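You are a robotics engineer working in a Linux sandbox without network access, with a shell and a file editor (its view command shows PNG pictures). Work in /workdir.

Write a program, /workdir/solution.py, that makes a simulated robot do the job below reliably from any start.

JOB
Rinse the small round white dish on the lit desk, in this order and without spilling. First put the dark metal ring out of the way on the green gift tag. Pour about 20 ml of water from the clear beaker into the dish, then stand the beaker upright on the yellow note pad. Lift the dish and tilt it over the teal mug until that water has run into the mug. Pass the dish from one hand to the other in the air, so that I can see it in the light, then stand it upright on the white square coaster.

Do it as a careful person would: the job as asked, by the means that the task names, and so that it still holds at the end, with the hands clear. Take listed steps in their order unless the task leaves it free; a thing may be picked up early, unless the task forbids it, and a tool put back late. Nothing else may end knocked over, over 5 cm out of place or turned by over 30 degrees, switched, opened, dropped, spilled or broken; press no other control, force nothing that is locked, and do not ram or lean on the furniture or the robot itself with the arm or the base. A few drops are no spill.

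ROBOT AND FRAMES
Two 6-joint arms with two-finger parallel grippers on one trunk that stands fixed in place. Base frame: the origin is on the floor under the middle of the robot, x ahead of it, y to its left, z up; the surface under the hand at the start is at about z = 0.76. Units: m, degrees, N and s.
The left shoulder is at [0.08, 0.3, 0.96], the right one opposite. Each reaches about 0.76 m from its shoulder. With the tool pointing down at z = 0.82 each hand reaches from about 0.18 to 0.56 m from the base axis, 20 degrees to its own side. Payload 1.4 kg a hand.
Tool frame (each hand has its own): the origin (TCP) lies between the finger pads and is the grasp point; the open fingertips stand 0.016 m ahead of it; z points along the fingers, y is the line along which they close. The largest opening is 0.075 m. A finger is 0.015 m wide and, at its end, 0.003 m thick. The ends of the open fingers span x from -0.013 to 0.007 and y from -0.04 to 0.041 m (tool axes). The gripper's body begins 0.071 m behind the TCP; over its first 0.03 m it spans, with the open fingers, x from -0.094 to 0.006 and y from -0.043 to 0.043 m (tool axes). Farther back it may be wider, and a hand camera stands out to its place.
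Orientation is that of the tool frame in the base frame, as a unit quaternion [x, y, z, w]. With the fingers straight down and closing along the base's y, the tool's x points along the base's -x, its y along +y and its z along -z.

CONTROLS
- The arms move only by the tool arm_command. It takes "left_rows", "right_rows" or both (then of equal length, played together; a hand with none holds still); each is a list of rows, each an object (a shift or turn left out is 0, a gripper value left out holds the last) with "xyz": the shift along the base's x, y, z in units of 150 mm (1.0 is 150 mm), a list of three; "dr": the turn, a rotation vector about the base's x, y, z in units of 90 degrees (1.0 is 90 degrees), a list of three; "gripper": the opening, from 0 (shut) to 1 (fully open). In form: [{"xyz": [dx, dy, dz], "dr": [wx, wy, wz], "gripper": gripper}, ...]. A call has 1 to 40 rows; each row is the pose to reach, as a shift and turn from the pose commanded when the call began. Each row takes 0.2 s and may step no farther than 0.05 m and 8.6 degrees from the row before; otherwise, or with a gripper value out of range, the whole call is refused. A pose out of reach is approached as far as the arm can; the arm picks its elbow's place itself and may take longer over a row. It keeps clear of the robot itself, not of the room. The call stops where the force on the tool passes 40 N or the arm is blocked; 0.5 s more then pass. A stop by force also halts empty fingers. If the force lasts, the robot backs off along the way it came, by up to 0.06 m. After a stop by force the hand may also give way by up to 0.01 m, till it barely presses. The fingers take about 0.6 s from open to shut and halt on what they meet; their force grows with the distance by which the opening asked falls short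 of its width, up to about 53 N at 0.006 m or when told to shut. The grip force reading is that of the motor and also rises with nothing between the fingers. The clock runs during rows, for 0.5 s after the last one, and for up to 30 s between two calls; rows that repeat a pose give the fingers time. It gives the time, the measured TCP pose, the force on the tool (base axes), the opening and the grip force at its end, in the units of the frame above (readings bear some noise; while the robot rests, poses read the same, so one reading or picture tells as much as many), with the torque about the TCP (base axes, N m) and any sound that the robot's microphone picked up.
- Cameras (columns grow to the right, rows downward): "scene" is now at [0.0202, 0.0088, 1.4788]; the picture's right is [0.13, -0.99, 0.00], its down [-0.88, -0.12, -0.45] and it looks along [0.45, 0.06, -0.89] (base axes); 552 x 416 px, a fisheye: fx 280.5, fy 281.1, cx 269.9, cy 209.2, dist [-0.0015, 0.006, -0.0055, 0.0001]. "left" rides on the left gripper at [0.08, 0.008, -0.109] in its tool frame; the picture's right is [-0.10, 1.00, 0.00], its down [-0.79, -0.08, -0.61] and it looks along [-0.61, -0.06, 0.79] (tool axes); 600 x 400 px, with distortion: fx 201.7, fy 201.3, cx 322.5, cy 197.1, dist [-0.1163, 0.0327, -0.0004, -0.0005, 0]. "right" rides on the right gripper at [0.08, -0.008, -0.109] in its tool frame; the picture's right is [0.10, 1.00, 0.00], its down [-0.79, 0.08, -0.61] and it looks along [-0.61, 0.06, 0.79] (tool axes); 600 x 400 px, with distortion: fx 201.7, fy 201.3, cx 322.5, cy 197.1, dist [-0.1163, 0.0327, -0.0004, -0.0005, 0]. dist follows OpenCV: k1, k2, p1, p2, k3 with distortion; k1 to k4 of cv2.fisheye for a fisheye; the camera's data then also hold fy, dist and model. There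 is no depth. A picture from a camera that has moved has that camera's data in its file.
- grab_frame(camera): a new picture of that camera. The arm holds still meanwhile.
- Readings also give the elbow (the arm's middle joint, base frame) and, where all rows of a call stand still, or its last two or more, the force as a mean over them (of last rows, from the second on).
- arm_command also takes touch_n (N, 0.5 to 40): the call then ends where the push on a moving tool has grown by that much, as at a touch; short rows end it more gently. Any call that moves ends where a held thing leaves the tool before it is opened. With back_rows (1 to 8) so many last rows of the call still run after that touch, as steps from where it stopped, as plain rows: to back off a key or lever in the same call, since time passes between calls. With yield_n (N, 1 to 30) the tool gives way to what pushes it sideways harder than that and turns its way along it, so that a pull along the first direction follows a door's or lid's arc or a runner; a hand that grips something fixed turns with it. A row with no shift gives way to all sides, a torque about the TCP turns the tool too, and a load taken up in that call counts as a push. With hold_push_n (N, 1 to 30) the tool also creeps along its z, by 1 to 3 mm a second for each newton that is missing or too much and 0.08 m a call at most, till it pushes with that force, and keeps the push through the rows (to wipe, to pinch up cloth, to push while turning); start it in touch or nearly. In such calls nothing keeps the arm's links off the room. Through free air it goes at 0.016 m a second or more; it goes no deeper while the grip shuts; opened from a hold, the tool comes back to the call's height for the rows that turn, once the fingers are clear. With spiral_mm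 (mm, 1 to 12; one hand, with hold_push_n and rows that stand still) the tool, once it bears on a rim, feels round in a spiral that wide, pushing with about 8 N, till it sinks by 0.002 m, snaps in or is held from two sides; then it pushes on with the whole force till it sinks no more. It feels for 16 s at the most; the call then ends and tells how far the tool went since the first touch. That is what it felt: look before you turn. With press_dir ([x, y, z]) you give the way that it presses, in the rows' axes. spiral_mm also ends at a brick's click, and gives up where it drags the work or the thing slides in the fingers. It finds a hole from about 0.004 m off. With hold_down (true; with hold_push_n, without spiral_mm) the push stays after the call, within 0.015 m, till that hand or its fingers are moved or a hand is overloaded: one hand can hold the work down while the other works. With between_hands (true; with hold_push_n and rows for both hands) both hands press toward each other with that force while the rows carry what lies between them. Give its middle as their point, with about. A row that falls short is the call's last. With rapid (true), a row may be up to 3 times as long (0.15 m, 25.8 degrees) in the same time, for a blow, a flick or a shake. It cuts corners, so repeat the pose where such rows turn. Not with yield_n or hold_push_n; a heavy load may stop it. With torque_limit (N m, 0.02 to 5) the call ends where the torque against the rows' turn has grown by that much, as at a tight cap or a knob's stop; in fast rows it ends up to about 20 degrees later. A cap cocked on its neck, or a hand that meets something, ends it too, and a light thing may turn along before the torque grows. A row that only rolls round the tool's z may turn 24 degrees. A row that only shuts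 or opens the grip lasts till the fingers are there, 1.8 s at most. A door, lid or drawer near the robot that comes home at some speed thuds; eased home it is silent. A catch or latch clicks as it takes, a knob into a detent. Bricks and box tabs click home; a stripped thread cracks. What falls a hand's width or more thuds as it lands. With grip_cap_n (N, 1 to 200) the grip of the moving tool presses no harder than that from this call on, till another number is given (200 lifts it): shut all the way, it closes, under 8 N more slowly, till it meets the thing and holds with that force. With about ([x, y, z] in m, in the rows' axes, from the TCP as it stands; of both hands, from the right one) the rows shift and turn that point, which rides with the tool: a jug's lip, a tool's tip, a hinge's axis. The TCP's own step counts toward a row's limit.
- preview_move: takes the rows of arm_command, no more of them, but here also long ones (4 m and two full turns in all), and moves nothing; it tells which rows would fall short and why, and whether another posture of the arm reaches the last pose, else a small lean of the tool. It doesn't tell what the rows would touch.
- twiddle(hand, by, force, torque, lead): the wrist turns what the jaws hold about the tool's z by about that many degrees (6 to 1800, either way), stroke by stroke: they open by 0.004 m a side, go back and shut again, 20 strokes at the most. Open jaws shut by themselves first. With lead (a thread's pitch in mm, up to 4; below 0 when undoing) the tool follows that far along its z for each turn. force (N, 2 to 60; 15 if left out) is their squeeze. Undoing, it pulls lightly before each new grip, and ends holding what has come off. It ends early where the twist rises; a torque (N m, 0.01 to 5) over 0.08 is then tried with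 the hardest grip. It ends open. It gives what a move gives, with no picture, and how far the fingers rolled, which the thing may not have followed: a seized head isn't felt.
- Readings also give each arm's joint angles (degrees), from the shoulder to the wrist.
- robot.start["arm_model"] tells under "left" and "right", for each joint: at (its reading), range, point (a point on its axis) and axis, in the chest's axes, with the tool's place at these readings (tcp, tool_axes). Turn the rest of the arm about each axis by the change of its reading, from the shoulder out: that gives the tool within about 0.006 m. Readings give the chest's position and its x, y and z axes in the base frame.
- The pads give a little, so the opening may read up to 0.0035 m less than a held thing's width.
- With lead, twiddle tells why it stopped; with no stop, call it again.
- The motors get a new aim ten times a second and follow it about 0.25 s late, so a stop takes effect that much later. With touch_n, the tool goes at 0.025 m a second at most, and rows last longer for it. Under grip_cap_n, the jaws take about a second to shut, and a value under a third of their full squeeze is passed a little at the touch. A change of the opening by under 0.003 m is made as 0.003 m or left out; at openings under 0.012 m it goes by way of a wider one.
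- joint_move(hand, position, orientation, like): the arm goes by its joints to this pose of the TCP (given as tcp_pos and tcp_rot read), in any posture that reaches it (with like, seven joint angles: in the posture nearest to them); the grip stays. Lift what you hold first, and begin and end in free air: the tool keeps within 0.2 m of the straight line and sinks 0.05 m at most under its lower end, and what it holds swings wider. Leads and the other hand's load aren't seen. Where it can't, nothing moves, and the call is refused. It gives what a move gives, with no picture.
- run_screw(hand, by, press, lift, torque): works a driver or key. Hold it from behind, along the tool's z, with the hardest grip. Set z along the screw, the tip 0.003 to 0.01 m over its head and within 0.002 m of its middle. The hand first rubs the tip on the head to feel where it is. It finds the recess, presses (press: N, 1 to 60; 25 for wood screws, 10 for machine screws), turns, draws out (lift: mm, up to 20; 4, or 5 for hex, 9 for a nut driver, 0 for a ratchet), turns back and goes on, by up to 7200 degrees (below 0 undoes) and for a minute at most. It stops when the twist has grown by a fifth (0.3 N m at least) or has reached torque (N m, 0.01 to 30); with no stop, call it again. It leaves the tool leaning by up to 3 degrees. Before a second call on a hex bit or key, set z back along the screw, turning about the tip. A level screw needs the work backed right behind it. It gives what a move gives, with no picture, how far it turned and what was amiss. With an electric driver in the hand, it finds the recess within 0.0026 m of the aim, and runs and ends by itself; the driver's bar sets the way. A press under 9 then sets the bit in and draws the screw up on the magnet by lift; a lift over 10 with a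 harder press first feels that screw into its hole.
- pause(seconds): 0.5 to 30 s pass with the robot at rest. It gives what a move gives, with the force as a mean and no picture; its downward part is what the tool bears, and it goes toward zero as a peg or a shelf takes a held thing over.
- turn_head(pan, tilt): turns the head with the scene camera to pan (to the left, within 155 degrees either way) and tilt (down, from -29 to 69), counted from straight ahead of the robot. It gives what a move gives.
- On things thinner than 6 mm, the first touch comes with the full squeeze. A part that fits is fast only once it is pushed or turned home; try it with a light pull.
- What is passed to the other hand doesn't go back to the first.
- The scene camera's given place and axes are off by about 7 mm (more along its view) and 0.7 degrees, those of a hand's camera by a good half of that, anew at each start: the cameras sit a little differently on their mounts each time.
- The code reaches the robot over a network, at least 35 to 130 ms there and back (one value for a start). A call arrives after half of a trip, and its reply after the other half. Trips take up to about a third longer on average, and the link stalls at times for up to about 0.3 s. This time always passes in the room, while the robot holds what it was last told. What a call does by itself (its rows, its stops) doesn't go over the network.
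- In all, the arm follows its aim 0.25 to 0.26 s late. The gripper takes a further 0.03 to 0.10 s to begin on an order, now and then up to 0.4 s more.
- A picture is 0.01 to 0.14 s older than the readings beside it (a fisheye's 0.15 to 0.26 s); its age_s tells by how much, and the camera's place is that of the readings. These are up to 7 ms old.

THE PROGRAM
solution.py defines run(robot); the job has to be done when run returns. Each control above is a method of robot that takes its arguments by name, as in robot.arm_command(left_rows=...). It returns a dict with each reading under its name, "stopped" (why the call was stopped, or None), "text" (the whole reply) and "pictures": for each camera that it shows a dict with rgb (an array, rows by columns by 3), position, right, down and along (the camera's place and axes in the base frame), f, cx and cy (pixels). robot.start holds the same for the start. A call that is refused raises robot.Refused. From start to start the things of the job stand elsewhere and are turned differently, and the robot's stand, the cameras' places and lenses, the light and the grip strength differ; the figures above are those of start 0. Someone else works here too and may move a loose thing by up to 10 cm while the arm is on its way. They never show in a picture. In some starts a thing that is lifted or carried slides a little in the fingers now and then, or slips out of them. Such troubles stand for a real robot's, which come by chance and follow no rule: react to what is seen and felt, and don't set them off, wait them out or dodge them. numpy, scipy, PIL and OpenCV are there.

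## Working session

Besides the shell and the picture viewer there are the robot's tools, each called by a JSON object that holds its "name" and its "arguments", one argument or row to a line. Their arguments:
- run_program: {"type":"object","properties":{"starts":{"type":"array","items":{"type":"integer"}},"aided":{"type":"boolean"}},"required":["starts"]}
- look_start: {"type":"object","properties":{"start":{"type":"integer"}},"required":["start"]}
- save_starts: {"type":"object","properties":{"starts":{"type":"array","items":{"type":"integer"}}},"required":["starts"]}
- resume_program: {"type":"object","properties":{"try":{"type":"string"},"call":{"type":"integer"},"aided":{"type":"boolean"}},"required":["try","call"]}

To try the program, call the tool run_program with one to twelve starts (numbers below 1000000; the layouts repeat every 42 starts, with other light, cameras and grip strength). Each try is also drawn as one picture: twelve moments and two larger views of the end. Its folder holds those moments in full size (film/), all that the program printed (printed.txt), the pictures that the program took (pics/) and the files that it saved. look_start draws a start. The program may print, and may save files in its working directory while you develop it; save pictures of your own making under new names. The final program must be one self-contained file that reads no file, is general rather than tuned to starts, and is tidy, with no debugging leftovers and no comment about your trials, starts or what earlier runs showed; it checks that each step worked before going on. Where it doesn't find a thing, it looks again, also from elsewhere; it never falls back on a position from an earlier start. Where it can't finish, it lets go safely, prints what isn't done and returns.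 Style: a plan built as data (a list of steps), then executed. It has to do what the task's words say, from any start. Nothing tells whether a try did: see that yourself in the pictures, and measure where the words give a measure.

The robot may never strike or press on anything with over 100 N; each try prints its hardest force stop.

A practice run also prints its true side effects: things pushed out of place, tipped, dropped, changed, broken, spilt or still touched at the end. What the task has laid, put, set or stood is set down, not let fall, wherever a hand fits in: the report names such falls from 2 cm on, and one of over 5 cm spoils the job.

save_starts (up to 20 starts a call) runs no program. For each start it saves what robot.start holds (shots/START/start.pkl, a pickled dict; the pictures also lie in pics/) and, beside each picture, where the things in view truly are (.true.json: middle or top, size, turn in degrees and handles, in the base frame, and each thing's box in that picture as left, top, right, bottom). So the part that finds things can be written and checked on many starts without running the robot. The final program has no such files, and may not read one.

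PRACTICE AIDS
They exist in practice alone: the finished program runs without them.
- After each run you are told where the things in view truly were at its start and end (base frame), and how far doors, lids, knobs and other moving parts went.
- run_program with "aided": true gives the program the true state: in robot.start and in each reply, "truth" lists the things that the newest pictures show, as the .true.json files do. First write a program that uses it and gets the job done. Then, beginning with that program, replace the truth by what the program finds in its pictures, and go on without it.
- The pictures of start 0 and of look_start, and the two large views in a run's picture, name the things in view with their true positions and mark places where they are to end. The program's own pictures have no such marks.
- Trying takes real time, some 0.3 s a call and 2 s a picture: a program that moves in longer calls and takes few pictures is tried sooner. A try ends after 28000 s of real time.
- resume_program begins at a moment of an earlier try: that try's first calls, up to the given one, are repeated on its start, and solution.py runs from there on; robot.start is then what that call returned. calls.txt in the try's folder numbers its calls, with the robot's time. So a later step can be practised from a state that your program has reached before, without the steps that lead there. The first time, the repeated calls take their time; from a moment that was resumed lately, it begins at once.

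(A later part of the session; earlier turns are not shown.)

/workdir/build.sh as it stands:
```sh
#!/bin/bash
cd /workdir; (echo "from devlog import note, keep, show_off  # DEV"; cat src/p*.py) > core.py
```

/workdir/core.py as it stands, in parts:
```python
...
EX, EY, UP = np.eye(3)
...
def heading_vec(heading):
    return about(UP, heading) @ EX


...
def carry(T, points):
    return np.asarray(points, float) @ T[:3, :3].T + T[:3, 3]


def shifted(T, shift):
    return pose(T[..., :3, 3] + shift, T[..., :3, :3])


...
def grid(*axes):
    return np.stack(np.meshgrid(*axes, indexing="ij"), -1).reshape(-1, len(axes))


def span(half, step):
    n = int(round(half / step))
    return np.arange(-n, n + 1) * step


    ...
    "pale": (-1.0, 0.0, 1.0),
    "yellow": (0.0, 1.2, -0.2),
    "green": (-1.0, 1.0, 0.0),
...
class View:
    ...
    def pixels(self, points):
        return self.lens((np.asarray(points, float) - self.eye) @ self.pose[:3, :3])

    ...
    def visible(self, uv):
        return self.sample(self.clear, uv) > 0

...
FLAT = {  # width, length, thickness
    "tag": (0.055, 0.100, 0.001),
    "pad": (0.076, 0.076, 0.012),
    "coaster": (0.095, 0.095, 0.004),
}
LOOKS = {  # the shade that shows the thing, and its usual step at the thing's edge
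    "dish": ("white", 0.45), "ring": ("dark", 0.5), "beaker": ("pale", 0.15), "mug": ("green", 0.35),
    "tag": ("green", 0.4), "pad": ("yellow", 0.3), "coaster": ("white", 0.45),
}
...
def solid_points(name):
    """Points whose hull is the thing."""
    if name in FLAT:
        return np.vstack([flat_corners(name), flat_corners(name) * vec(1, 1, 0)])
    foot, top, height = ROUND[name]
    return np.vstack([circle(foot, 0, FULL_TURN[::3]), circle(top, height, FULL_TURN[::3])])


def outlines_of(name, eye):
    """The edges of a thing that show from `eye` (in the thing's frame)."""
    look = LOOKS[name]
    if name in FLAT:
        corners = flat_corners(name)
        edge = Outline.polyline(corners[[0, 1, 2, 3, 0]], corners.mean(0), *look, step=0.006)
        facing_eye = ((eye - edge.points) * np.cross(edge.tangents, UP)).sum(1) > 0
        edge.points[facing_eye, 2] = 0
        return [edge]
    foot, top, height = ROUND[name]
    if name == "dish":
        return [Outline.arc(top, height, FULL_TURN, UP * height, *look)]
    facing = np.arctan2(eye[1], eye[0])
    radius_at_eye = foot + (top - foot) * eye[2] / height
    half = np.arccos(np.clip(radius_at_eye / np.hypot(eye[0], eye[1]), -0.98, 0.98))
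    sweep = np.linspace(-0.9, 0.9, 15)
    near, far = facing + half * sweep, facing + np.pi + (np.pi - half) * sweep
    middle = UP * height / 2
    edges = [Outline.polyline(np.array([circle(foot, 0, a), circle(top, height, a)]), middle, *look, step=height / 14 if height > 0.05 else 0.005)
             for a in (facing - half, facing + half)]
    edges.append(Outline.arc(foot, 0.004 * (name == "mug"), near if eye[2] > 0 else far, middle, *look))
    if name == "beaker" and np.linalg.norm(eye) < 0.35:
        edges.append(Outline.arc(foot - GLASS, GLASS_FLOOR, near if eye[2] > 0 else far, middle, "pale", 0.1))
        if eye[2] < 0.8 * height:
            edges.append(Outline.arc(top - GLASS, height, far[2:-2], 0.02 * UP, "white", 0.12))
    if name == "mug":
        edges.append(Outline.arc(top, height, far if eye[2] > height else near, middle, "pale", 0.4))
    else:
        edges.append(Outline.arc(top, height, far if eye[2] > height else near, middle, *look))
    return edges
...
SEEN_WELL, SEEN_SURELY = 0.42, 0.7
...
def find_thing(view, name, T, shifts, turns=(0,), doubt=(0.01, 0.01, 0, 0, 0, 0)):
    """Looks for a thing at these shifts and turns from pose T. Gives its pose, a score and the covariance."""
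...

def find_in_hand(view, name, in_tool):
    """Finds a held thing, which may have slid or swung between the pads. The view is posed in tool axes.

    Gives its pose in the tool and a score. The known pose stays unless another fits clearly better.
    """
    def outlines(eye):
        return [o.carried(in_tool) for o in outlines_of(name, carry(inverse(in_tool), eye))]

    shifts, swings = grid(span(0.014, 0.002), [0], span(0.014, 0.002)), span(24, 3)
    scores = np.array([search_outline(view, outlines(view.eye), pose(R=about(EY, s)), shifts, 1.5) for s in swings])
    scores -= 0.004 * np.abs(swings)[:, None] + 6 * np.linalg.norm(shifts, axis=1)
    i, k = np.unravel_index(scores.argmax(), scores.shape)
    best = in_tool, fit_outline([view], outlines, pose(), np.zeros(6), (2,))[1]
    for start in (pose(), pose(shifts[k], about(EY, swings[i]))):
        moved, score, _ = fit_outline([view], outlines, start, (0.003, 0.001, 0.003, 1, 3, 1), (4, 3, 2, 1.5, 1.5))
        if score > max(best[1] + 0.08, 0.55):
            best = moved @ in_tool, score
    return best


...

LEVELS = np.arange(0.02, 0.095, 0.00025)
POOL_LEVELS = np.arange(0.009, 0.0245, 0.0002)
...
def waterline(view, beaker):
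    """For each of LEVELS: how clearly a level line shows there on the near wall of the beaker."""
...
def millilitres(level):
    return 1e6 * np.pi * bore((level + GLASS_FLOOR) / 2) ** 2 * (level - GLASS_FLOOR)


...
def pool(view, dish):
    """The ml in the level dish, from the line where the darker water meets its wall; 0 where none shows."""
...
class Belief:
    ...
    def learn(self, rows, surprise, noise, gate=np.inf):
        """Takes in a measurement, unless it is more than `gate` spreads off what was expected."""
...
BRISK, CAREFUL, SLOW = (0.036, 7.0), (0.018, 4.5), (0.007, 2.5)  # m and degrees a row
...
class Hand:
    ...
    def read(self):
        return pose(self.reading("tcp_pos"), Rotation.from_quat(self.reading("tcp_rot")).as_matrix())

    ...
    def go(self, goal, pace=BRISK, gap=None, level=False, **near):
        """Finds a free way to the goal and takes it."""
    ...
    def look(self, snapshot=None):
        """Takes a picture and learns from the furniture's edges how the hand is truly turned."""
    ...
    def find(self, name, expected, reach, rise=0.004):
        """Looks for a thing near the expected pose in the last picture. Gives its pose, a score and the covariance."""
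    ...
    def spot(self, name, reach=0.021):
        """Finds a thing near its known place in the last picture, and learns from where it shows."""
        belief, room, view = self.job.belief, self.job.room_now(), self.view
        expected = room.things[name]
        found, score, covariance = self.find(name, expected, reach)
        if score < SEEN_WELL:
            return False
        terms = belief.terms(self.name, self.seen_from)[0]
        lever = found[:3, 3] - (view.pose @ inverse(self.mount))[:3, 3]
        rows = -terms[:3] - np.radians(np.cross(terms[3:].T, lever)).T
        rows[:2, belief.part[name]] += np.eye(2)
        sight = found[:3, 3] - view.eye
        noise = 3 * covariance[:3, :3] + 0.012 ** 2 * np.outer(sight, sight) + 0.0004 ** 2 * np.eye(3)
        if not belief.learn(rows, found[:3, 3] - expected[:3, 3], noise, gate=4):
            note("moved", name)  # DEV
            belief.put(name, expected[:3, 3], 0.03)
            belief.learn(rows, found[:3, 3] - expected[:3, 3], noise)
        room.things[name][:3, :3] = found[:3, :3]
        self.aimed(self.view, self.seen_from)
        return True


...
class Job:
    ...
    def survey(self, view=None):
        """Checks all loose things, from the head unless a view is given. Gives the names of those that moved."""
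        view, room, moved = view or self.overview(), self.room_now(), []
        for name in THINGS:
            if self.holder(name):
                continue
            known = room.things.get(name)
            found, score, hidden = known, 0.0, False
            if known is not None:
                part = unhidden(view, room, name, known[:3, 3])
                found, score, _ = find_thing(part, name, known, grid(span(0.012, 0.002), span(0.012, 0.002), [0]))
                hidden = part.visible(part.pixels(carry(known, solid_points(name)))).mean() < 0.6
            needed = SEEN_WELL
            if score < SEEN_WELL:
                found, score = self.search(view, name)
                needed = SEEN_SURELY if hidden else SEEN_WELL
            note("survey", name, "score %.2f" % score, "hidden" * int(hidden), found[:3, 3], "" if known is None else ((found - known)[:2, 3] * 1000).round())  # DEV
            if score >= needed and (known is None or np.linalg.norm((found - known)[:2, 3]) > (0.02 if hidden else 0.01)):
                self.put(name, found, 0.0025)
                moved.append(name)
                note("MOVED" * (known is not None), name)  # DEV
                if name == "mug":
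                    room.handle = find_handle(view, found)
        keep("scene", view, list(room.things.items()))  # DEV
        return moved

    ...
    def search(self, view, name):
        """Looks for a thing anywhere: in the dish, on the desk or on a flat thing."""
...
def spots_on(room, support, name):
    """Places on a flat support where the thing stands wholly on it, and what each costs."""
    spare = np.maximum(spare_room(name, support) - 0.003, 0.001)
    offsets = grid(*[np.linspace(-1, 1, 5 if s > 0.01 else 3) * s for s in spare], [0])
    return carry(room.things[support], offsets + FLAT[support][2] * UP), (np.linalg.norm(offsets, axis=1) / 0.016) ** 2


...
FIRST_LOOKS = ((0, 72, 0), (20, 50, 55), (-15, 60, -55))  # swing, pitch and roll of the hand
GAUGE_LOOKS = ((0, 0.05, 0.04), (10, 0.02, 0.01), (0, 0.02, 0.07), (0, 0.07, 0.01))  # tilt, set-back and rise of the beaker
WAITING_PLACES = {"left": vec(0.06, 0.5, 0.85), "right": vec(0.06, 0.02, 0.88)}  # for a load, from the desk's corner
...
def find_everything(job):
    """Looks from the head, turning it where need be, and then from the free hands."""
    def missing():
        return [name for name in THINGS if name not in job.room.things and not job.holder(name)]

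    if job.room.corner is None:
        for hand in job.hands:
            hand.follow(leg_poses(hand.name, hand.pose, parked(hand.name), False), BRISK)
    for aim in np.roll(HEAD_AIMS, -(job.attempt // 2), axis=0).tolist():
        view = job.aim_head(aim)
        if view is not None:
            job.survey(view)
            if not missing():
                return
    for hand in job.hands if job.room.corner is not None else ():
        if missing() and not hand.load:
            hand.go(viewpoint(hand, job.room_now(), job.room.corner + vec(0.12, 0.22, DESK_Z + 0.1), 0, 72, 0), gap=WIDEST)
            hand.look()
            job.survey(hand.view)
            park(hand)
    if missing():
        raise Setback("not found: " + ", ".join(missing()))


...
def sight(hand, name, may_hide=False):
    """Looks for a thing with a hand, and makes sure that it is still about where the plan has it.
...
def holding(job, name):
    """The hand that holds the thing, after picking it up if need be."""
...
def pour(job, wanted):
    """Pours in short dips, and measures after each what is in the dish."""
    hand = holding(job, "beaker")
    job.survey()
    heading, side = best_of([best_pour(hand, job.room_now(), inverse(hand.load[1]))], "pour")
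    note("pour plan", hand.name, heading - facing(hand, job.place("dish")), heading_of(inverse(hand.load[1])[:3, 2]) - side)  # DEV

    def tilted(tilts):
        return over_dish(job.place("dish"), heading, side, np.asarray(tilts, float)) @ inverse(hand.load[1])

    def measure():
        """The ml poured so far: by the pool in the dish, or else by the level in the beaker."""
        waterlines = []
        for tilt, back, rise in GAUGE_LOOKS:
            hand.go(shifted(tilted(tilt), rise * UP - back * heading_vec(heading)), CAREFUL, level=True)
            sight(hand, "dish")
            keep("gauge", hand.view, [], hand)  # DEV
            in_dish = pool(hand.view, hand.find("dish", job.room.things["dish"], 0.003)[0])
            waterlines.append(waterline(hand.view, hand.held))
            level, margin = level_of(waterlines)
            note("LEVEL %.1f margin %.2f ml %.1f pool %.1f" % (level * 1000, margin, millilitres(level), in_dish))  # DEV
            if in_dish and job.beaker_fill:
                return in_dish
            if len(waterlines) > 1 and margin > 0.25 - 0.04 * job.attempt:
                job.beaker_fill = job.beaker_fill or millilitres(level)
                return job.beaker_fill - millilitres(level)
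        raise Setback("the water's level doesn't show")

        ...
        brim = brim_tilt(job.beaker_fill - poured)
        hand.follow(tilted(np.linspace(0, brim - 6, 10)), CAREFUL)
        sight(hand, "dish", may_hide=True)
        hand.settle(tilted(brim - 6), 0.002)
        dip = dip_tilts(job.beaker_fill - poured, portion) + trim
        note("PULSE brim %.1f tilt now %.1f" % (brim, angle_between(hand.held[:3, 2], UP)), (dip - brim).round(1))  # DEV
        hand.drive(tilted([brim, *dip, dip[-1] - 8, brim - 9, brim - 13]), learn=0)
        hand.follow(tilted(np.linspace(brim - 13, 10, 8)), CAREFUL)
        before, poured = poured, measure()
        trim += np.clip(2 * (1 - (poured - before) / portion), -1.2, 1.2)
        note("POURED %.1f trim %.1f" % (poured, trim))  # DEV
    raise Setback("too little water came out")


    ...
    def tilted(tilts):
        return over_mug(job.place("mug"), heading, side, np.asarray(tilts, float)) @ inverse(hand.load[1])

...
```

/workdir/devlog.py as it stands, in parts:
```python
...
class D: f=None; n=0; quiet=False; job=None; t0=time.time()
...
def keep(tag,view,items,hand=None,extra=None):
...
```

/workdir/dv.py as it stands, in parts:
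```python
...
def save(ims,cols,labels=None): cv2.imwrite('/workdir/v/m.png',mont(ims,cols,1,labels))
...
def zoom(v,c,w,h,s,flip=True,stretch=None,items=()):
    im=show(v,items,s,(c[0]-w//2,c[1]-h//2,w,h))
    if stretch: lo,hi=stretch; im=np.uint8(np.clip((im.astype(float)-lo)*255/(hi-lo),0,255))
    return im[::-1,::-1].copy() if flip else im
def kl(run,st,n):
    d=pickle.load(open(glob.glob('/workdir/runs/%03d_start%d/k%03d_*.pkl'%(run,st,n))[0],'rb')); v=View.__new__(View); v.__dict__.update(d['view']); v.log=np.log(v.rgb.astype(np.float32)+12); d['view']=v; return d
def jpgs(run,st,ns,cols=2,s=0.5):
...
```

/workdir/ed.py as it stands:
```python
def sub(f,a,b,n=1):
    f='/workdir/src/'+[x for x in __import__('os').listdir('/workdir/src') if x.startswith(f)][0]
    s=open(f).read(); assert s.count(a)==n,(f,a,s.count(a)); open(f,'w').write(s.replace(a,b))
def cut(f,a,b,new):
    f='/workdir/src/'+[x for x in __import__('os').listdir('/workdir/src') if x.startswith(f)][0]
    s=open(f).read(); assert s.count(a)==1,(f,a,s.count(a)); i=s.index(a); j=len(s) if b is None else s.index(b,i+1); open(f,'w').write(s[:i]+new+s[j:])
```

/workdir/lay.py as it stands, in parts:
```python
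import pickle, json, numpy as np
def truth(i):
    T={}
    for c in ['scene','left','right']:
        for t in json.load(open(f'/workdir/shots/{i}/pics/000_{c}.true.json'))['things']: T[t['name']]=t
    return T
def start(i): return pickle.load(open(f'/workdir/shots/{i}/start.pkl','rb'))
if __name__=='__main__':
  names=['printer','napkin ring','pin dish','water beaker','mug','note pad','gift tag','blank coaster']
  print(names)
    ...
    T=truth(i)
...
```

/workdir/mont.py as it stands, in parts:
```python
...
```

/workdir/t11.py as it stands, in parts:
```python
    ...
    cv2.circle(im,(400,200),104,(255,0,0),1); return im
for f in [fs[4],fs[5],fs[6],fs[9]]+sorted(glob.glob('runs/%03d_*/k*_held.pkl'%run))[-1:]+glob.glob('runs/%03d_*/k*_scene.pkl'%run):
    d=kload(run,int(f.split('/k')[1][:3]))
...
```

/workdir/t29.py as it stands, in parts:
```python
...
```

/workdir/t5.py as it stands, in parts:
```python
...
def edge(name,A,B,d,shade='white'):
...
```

```bash
cd /workdir && python - <<'E'
from ed import *
sub('p3','''        facing_eye = ((eye - edge.points) * np.cross(edge.tangents, UP)).sum(1) > 0
        edge.points[facing_eye, 2] = 0
''','''        if near_by and name != "tag":
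            side_shows = ((eye - edge.points) * np.cross(edge.tangents, UP)).sum(1) > 0
            edge.points[side_shows, 2] = 0
''')
sub('p3','''    look = LOOKS[name]
    if name in FLAT:''','''    look, near_by = LOOKS[name], np.linalg.norm(eye) < 0.35
    if name in FLAT:''')
sub('p3','if name == "beaker" and np.linalg.norm(eye) < 0.35:','if name == "beaker" and near_by:')
sub('p2','"yellow": (0.0, 1.2, -0.2)','"yellow": (-0.7, 1.3, -0.3)')
sub('p5','LEVELS = np.arange(0.02, 0.095, 0.00025)','LEVELS = np.arange(0.02, 0.08, 0.00025)')
sub('p6','''        if not belief.learn(rows, found[:3, 3] - expected[:3, 3], noise, gate=4):
''','''        if not belief.learn(rows, found[:3, 3] - expected[:3, 3], noise, gate=4):
            if score < SEEN_SURELY:
                return False
''')
sub('p7','''            needed = SEEN_WELL
            if score < SEEN_WELL:
                found, score = self.search(view, name)
                needed = SEEN_SURELY if hidden else SEEN_WELL
''','''            if score < SEEN_WELL:
                found, score = self.search(view, name)
                if hidden and (score < SEEN_SURELY or share_in_sight(view, name, found) < 0.95):
                    continue
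''')
sub('p7','hidden = part.visible(part.pixels(carry(known, solid_points(name)))).mean() < 0.6','hidden = share_in_sight(part, name, known) < 0.6')
sub('p7','if score >= needed and','if score >= SEEN_WELL and')
sub('p5','''def find_in_hand(''','''def share_in_sight(view, name, T):
    return view.visible(view.pixels(carry(T, solid_points(name)))).mean()


def find_in_hand(''')
sub('p8','np.linspace(-1, 1, 5 if s > 0.01 else 3)','np.linspace(-1, 1, 9 if s > 0.01 else 3)')
sub('p9','GAUGE_LOOKS = ((0, 0.05, 0.04), (10, 0.02, 0.01), (0, 0.02, 0.07), (0, 0.07, 0.01))','GAUGE_LOOKS = ((0, 0.04, 0.05), (10, 0.02, 0.02), (0, 0.02, 0.075), (-8, 0.03, 0.06))')
sub('p9','''    hand.look()
    if name == "ring" and''','''    hand.look()
    if may_hide and job.attempt > 2:
        return
    if name == "ring" and''')
sub('p9','''    hand = holding(job, "beaker")
    job.survey()
    heading, side''','''    hand = holding(job, "beaker")
    hand.look()
    waterlines = [waterline(hand.view, hand.held)]
    job.survey()
    heading, side''')
sub('p9','''        waterlines = []
        for tilt, back, rise in GAUGE_LOOKS:
            hand.go(shifted(tilted(tilt), rise * UP - back * heading_vec(heading)), CAREFUL, level=True)
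            sight(hand, "dish")
            keep("gauge", hand.view, [], hand)  # DEV
            in_dish = pool(hand.view, hand.find("dish", job.room.things["dish"], 0.003)[0])
''','''        for tilt, back, rise in GAUGE_LOOKS:
            hand.go(shifted(tilted(tilt), rise * UP - back * heading_vec(heading)), CAREFUL, level=True)
            sight(hand, "dish", may_hide=True)
            keep("gauge", hand.view, [], hand)  # DEV
            dish, score, _ = hand.find("dish", job.room.things["dish"], 0.003)
            in_dish = pool(hand.view, dish) if score >= SEEN_WELL else 0.0
''')
sub('p9','''            if len(waterlines) > 1 and margin''','''            if len(waterlines) > 2 and margin''')
sub('p9','''        before, poured = poured, measure()
''','''        waterlines.clear()
        before, poured = poured, measure()
''')
E
./build.sh; python t28.py | head -6
```

```text
tag 30 [-1.0049  0.7237  0.9991] [1.8074 1.1053 0.0036] [-8.9066 -0.3227  0.9808]
pad 30 [-1.3317 -0.1995  0.81  ] [2.7735 1.123  0.0899] [-9.2167 -1.9527  0.6153]
coaster 30 [-1.9898  1.0659  0.986 ] [1.4388 1.9886 0.0461] [-7.4651 -0.0096  0.7821]
124 [1.2666 0.0164 0.3426] 1.0
122 [3.5883 0.0881 2.608 ] 1.0
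130 [ 8.0051  5.3569 -3.8996] 0.8334908485412598
```

```bash
cd /workdir && sed -i 's/for sh,ct in .*/for sh,ct in (((0,1.2,-.2),.3),((-.35,1.25,-.25),.25),((-.7,1.3,-.3),.2)):/' t29.py && python t29.py; python - <<'E'
from dv import *
import devlog; devlog.D.quiet=True
ims=[]
for n in (124,130):
    d=kl(16,22,n); name,P=d['items'][0]; v=d['view']; S=grid(span(.021,.0015),span(.021,.0015),span(.004,.004))
    f,s,c=find_thing(v,name,P,S,(-4,0,4),(.008,.008,.008,0,0,3)); print(np.sqrt(np.diag(c)))
    ims.append(zoom(v,v.pixels(P[:3,3]),240,120,4,items=[(name,P,(255,255,0)),(name,f)]))
save(ims,1)
E
```

```text
(0, 1.2, -0.2) [-0.8897  0.4556  0.9814] [1.2269 0.8804 0.0418] [-4.6081 -1.1507  0.776 ]
 [2. 0.] 1.00 [4. 0.] 1.00 [3. 0.] 0.87 [ 0. -1.] 1.00 [ 1. -2.] 1.00 [0. 1.] 1.00 [2. 0.] 1.00 [ 2. -2.] 1.00 [ 3. -1.] 1.00
(-0.35, 1.25, -0.25) [-1.0488  0.2999  0.9717] [1.5274 0.9122 0.0574] [-5.3364 -1.3148  0.75  ]
 [2. 0.] 1.00 [4. 0.] 1.00 [2. 0.] 0.87 [-0. -1.] 1.00 [ 1. -2.] 1.00 [-0.  1.] 1.00 [1. 0.] 1.00 [ 2. -2.] 1.00 [ 3. -1.] 1.00
(-0.7, 1.3, -0.3) [-1.4657 -0.0975  0.8708] [2.7177 1.1281 0.0965] [-9.3928 -2.0799  0.5769]
 [1. 0.] 1.00 [4. 0.] 1.00 [ 2. -0.] 0.87 [-1. -0.] 1.00 [ 1. -2.] 1.00 [-1.  1.] 1.00 [1. 0.] 1.00 [ 1. -2.] 0.97 [ 2. -1.] 1.03
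[0.0004 0.0002 0.0002 0.     0.     0.4043]
[0.0048 0.0041 0.0034 0.     0.     0.4382]
```

View /workdir/v/m.png

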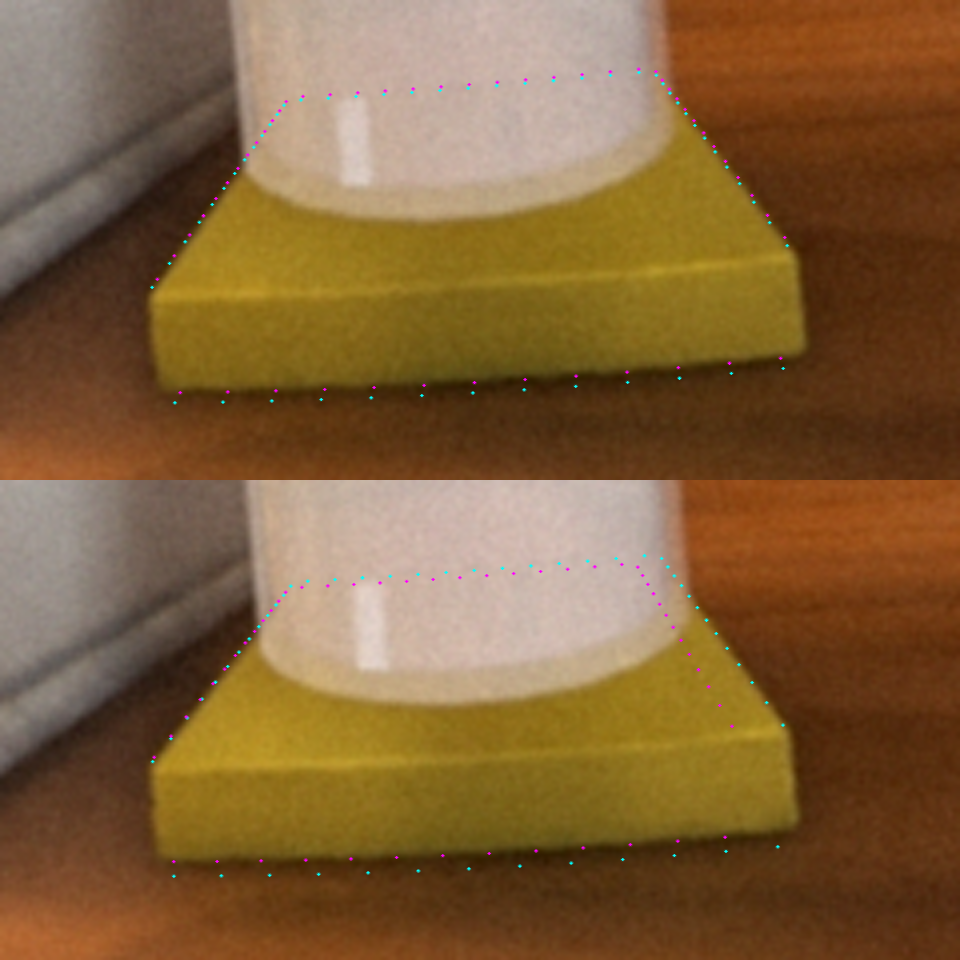

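```bash
cd /workdir && python - <<'E'
from ed import *
sub('p2','"yellow": (-0.7, 1.3, -0.3)','"yellow": (-0.35, 1.25, -0.25)')
sub('p3','"pad": ("yellow", 0.3)','"pad": ("yellow", 0.25)')
E
./build.sh; cat > t23.py <<'E'
from dv import *
import sys,re
ims=[];lab=[]
for a in sys.argv[1:]:
    r,st=map(int,a.split(':')); dr='runs/%03d_start%d/'%(r,st); log=open(dr+'log.txt').read()
    n=int(sorted(glob.glob(dr+'k*_gauge.pkl'))[-1].split('/k')[1][:3]); d=kl(r,st,n); v=d['view']; D=d['hand']['things']['dish'][:3,3]
    ims.append(zoom(v,v.pixels(D),170,110,2)); lab.append(a+' '+' '.join(re.findall(r'POURED (\S+)',log))+' of '+re.findall(r' ml (\S+)',log)[1])
    ks=re.findall(r'> k(\d+)_\w+_dish',log[log.find('===== 6'):])
    if ks: v=kl(r,st,int(ks[0]))['view']; ims.append(zoom(v,v.pixels(D),340,220,1))
    else: ims.append(ims[-1]*0)
    n=int(sorted(glob.glob(dr+'k*_scene.pkl'))[-1].split('/k')[1][:3]); v=kl(r,st,n)['view']
    ims.append(cv2.resize(zoom(v,v.pixels(D+[.06,-.03,0]),170,110,2,flip=False),(340,220))); lab+=['','']
save(ims,3 if len(ims)<15 else 6,lab)
E
python t23.py 16:3 16:8 16:11 16:22
```

```text
(no output)
```

View /workdir/v/m.png

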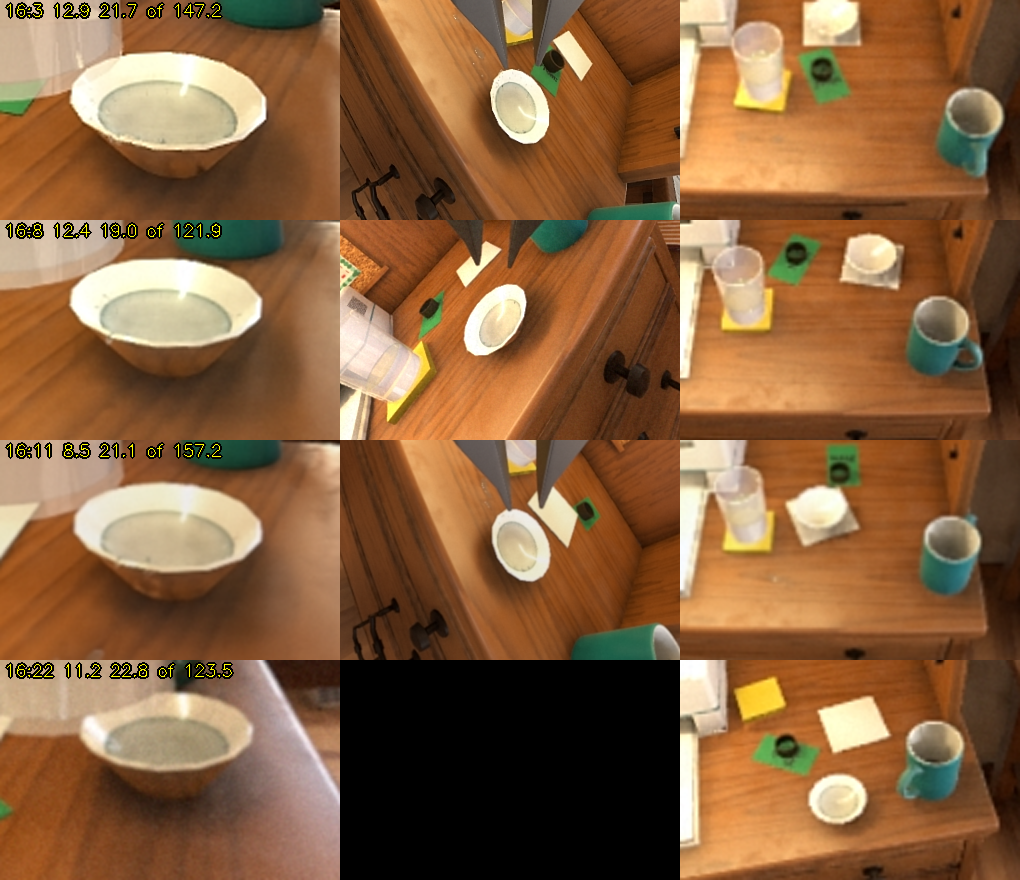

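```bash
cd /workdir && python - <<'E'
from ed import *
sub('p9','''            if in_dish and job.beaker_fill:
                return in_dish
''','''            if in_dish and job.beaker_fill:
                from_beaker = job.beaker_fill - millilitres(level)
                return (in_dish + from_beaker) / 2 if abs(in_dish - from_beaker) < 6 else in_dish
''')
sub('p9','"""The ml poured so far: by the pool in the dish, or else by the level in the beaker."""','"""The ml poured so far, by the pool in the dish and by the level in the beaker."""')
E
./build.sh; cat > final.sh <<'E'
#!/bin/bash
cd /workdir; ./build.sh; grep -v '# DEV$' core.py | cat -s > v/final_raw.py
python - <<'P'
import re
s=open('/workdir/core.py').read()
s=''.join(l for l in s.splitlines(True) if not l.rstrip().endswith('# DEV'))
s=re.sub(r'\n\n\n+(    def )',r'\n\n\1',s); s=re.sub(r'\n{4,}','\n\n\n',s)
open('/workdir/final.py','w').write(s)
P
python -c "import final" && wc -l final.py
E
chmod +x final.sh; ./final.sh
```

```text
1944 final.py
```

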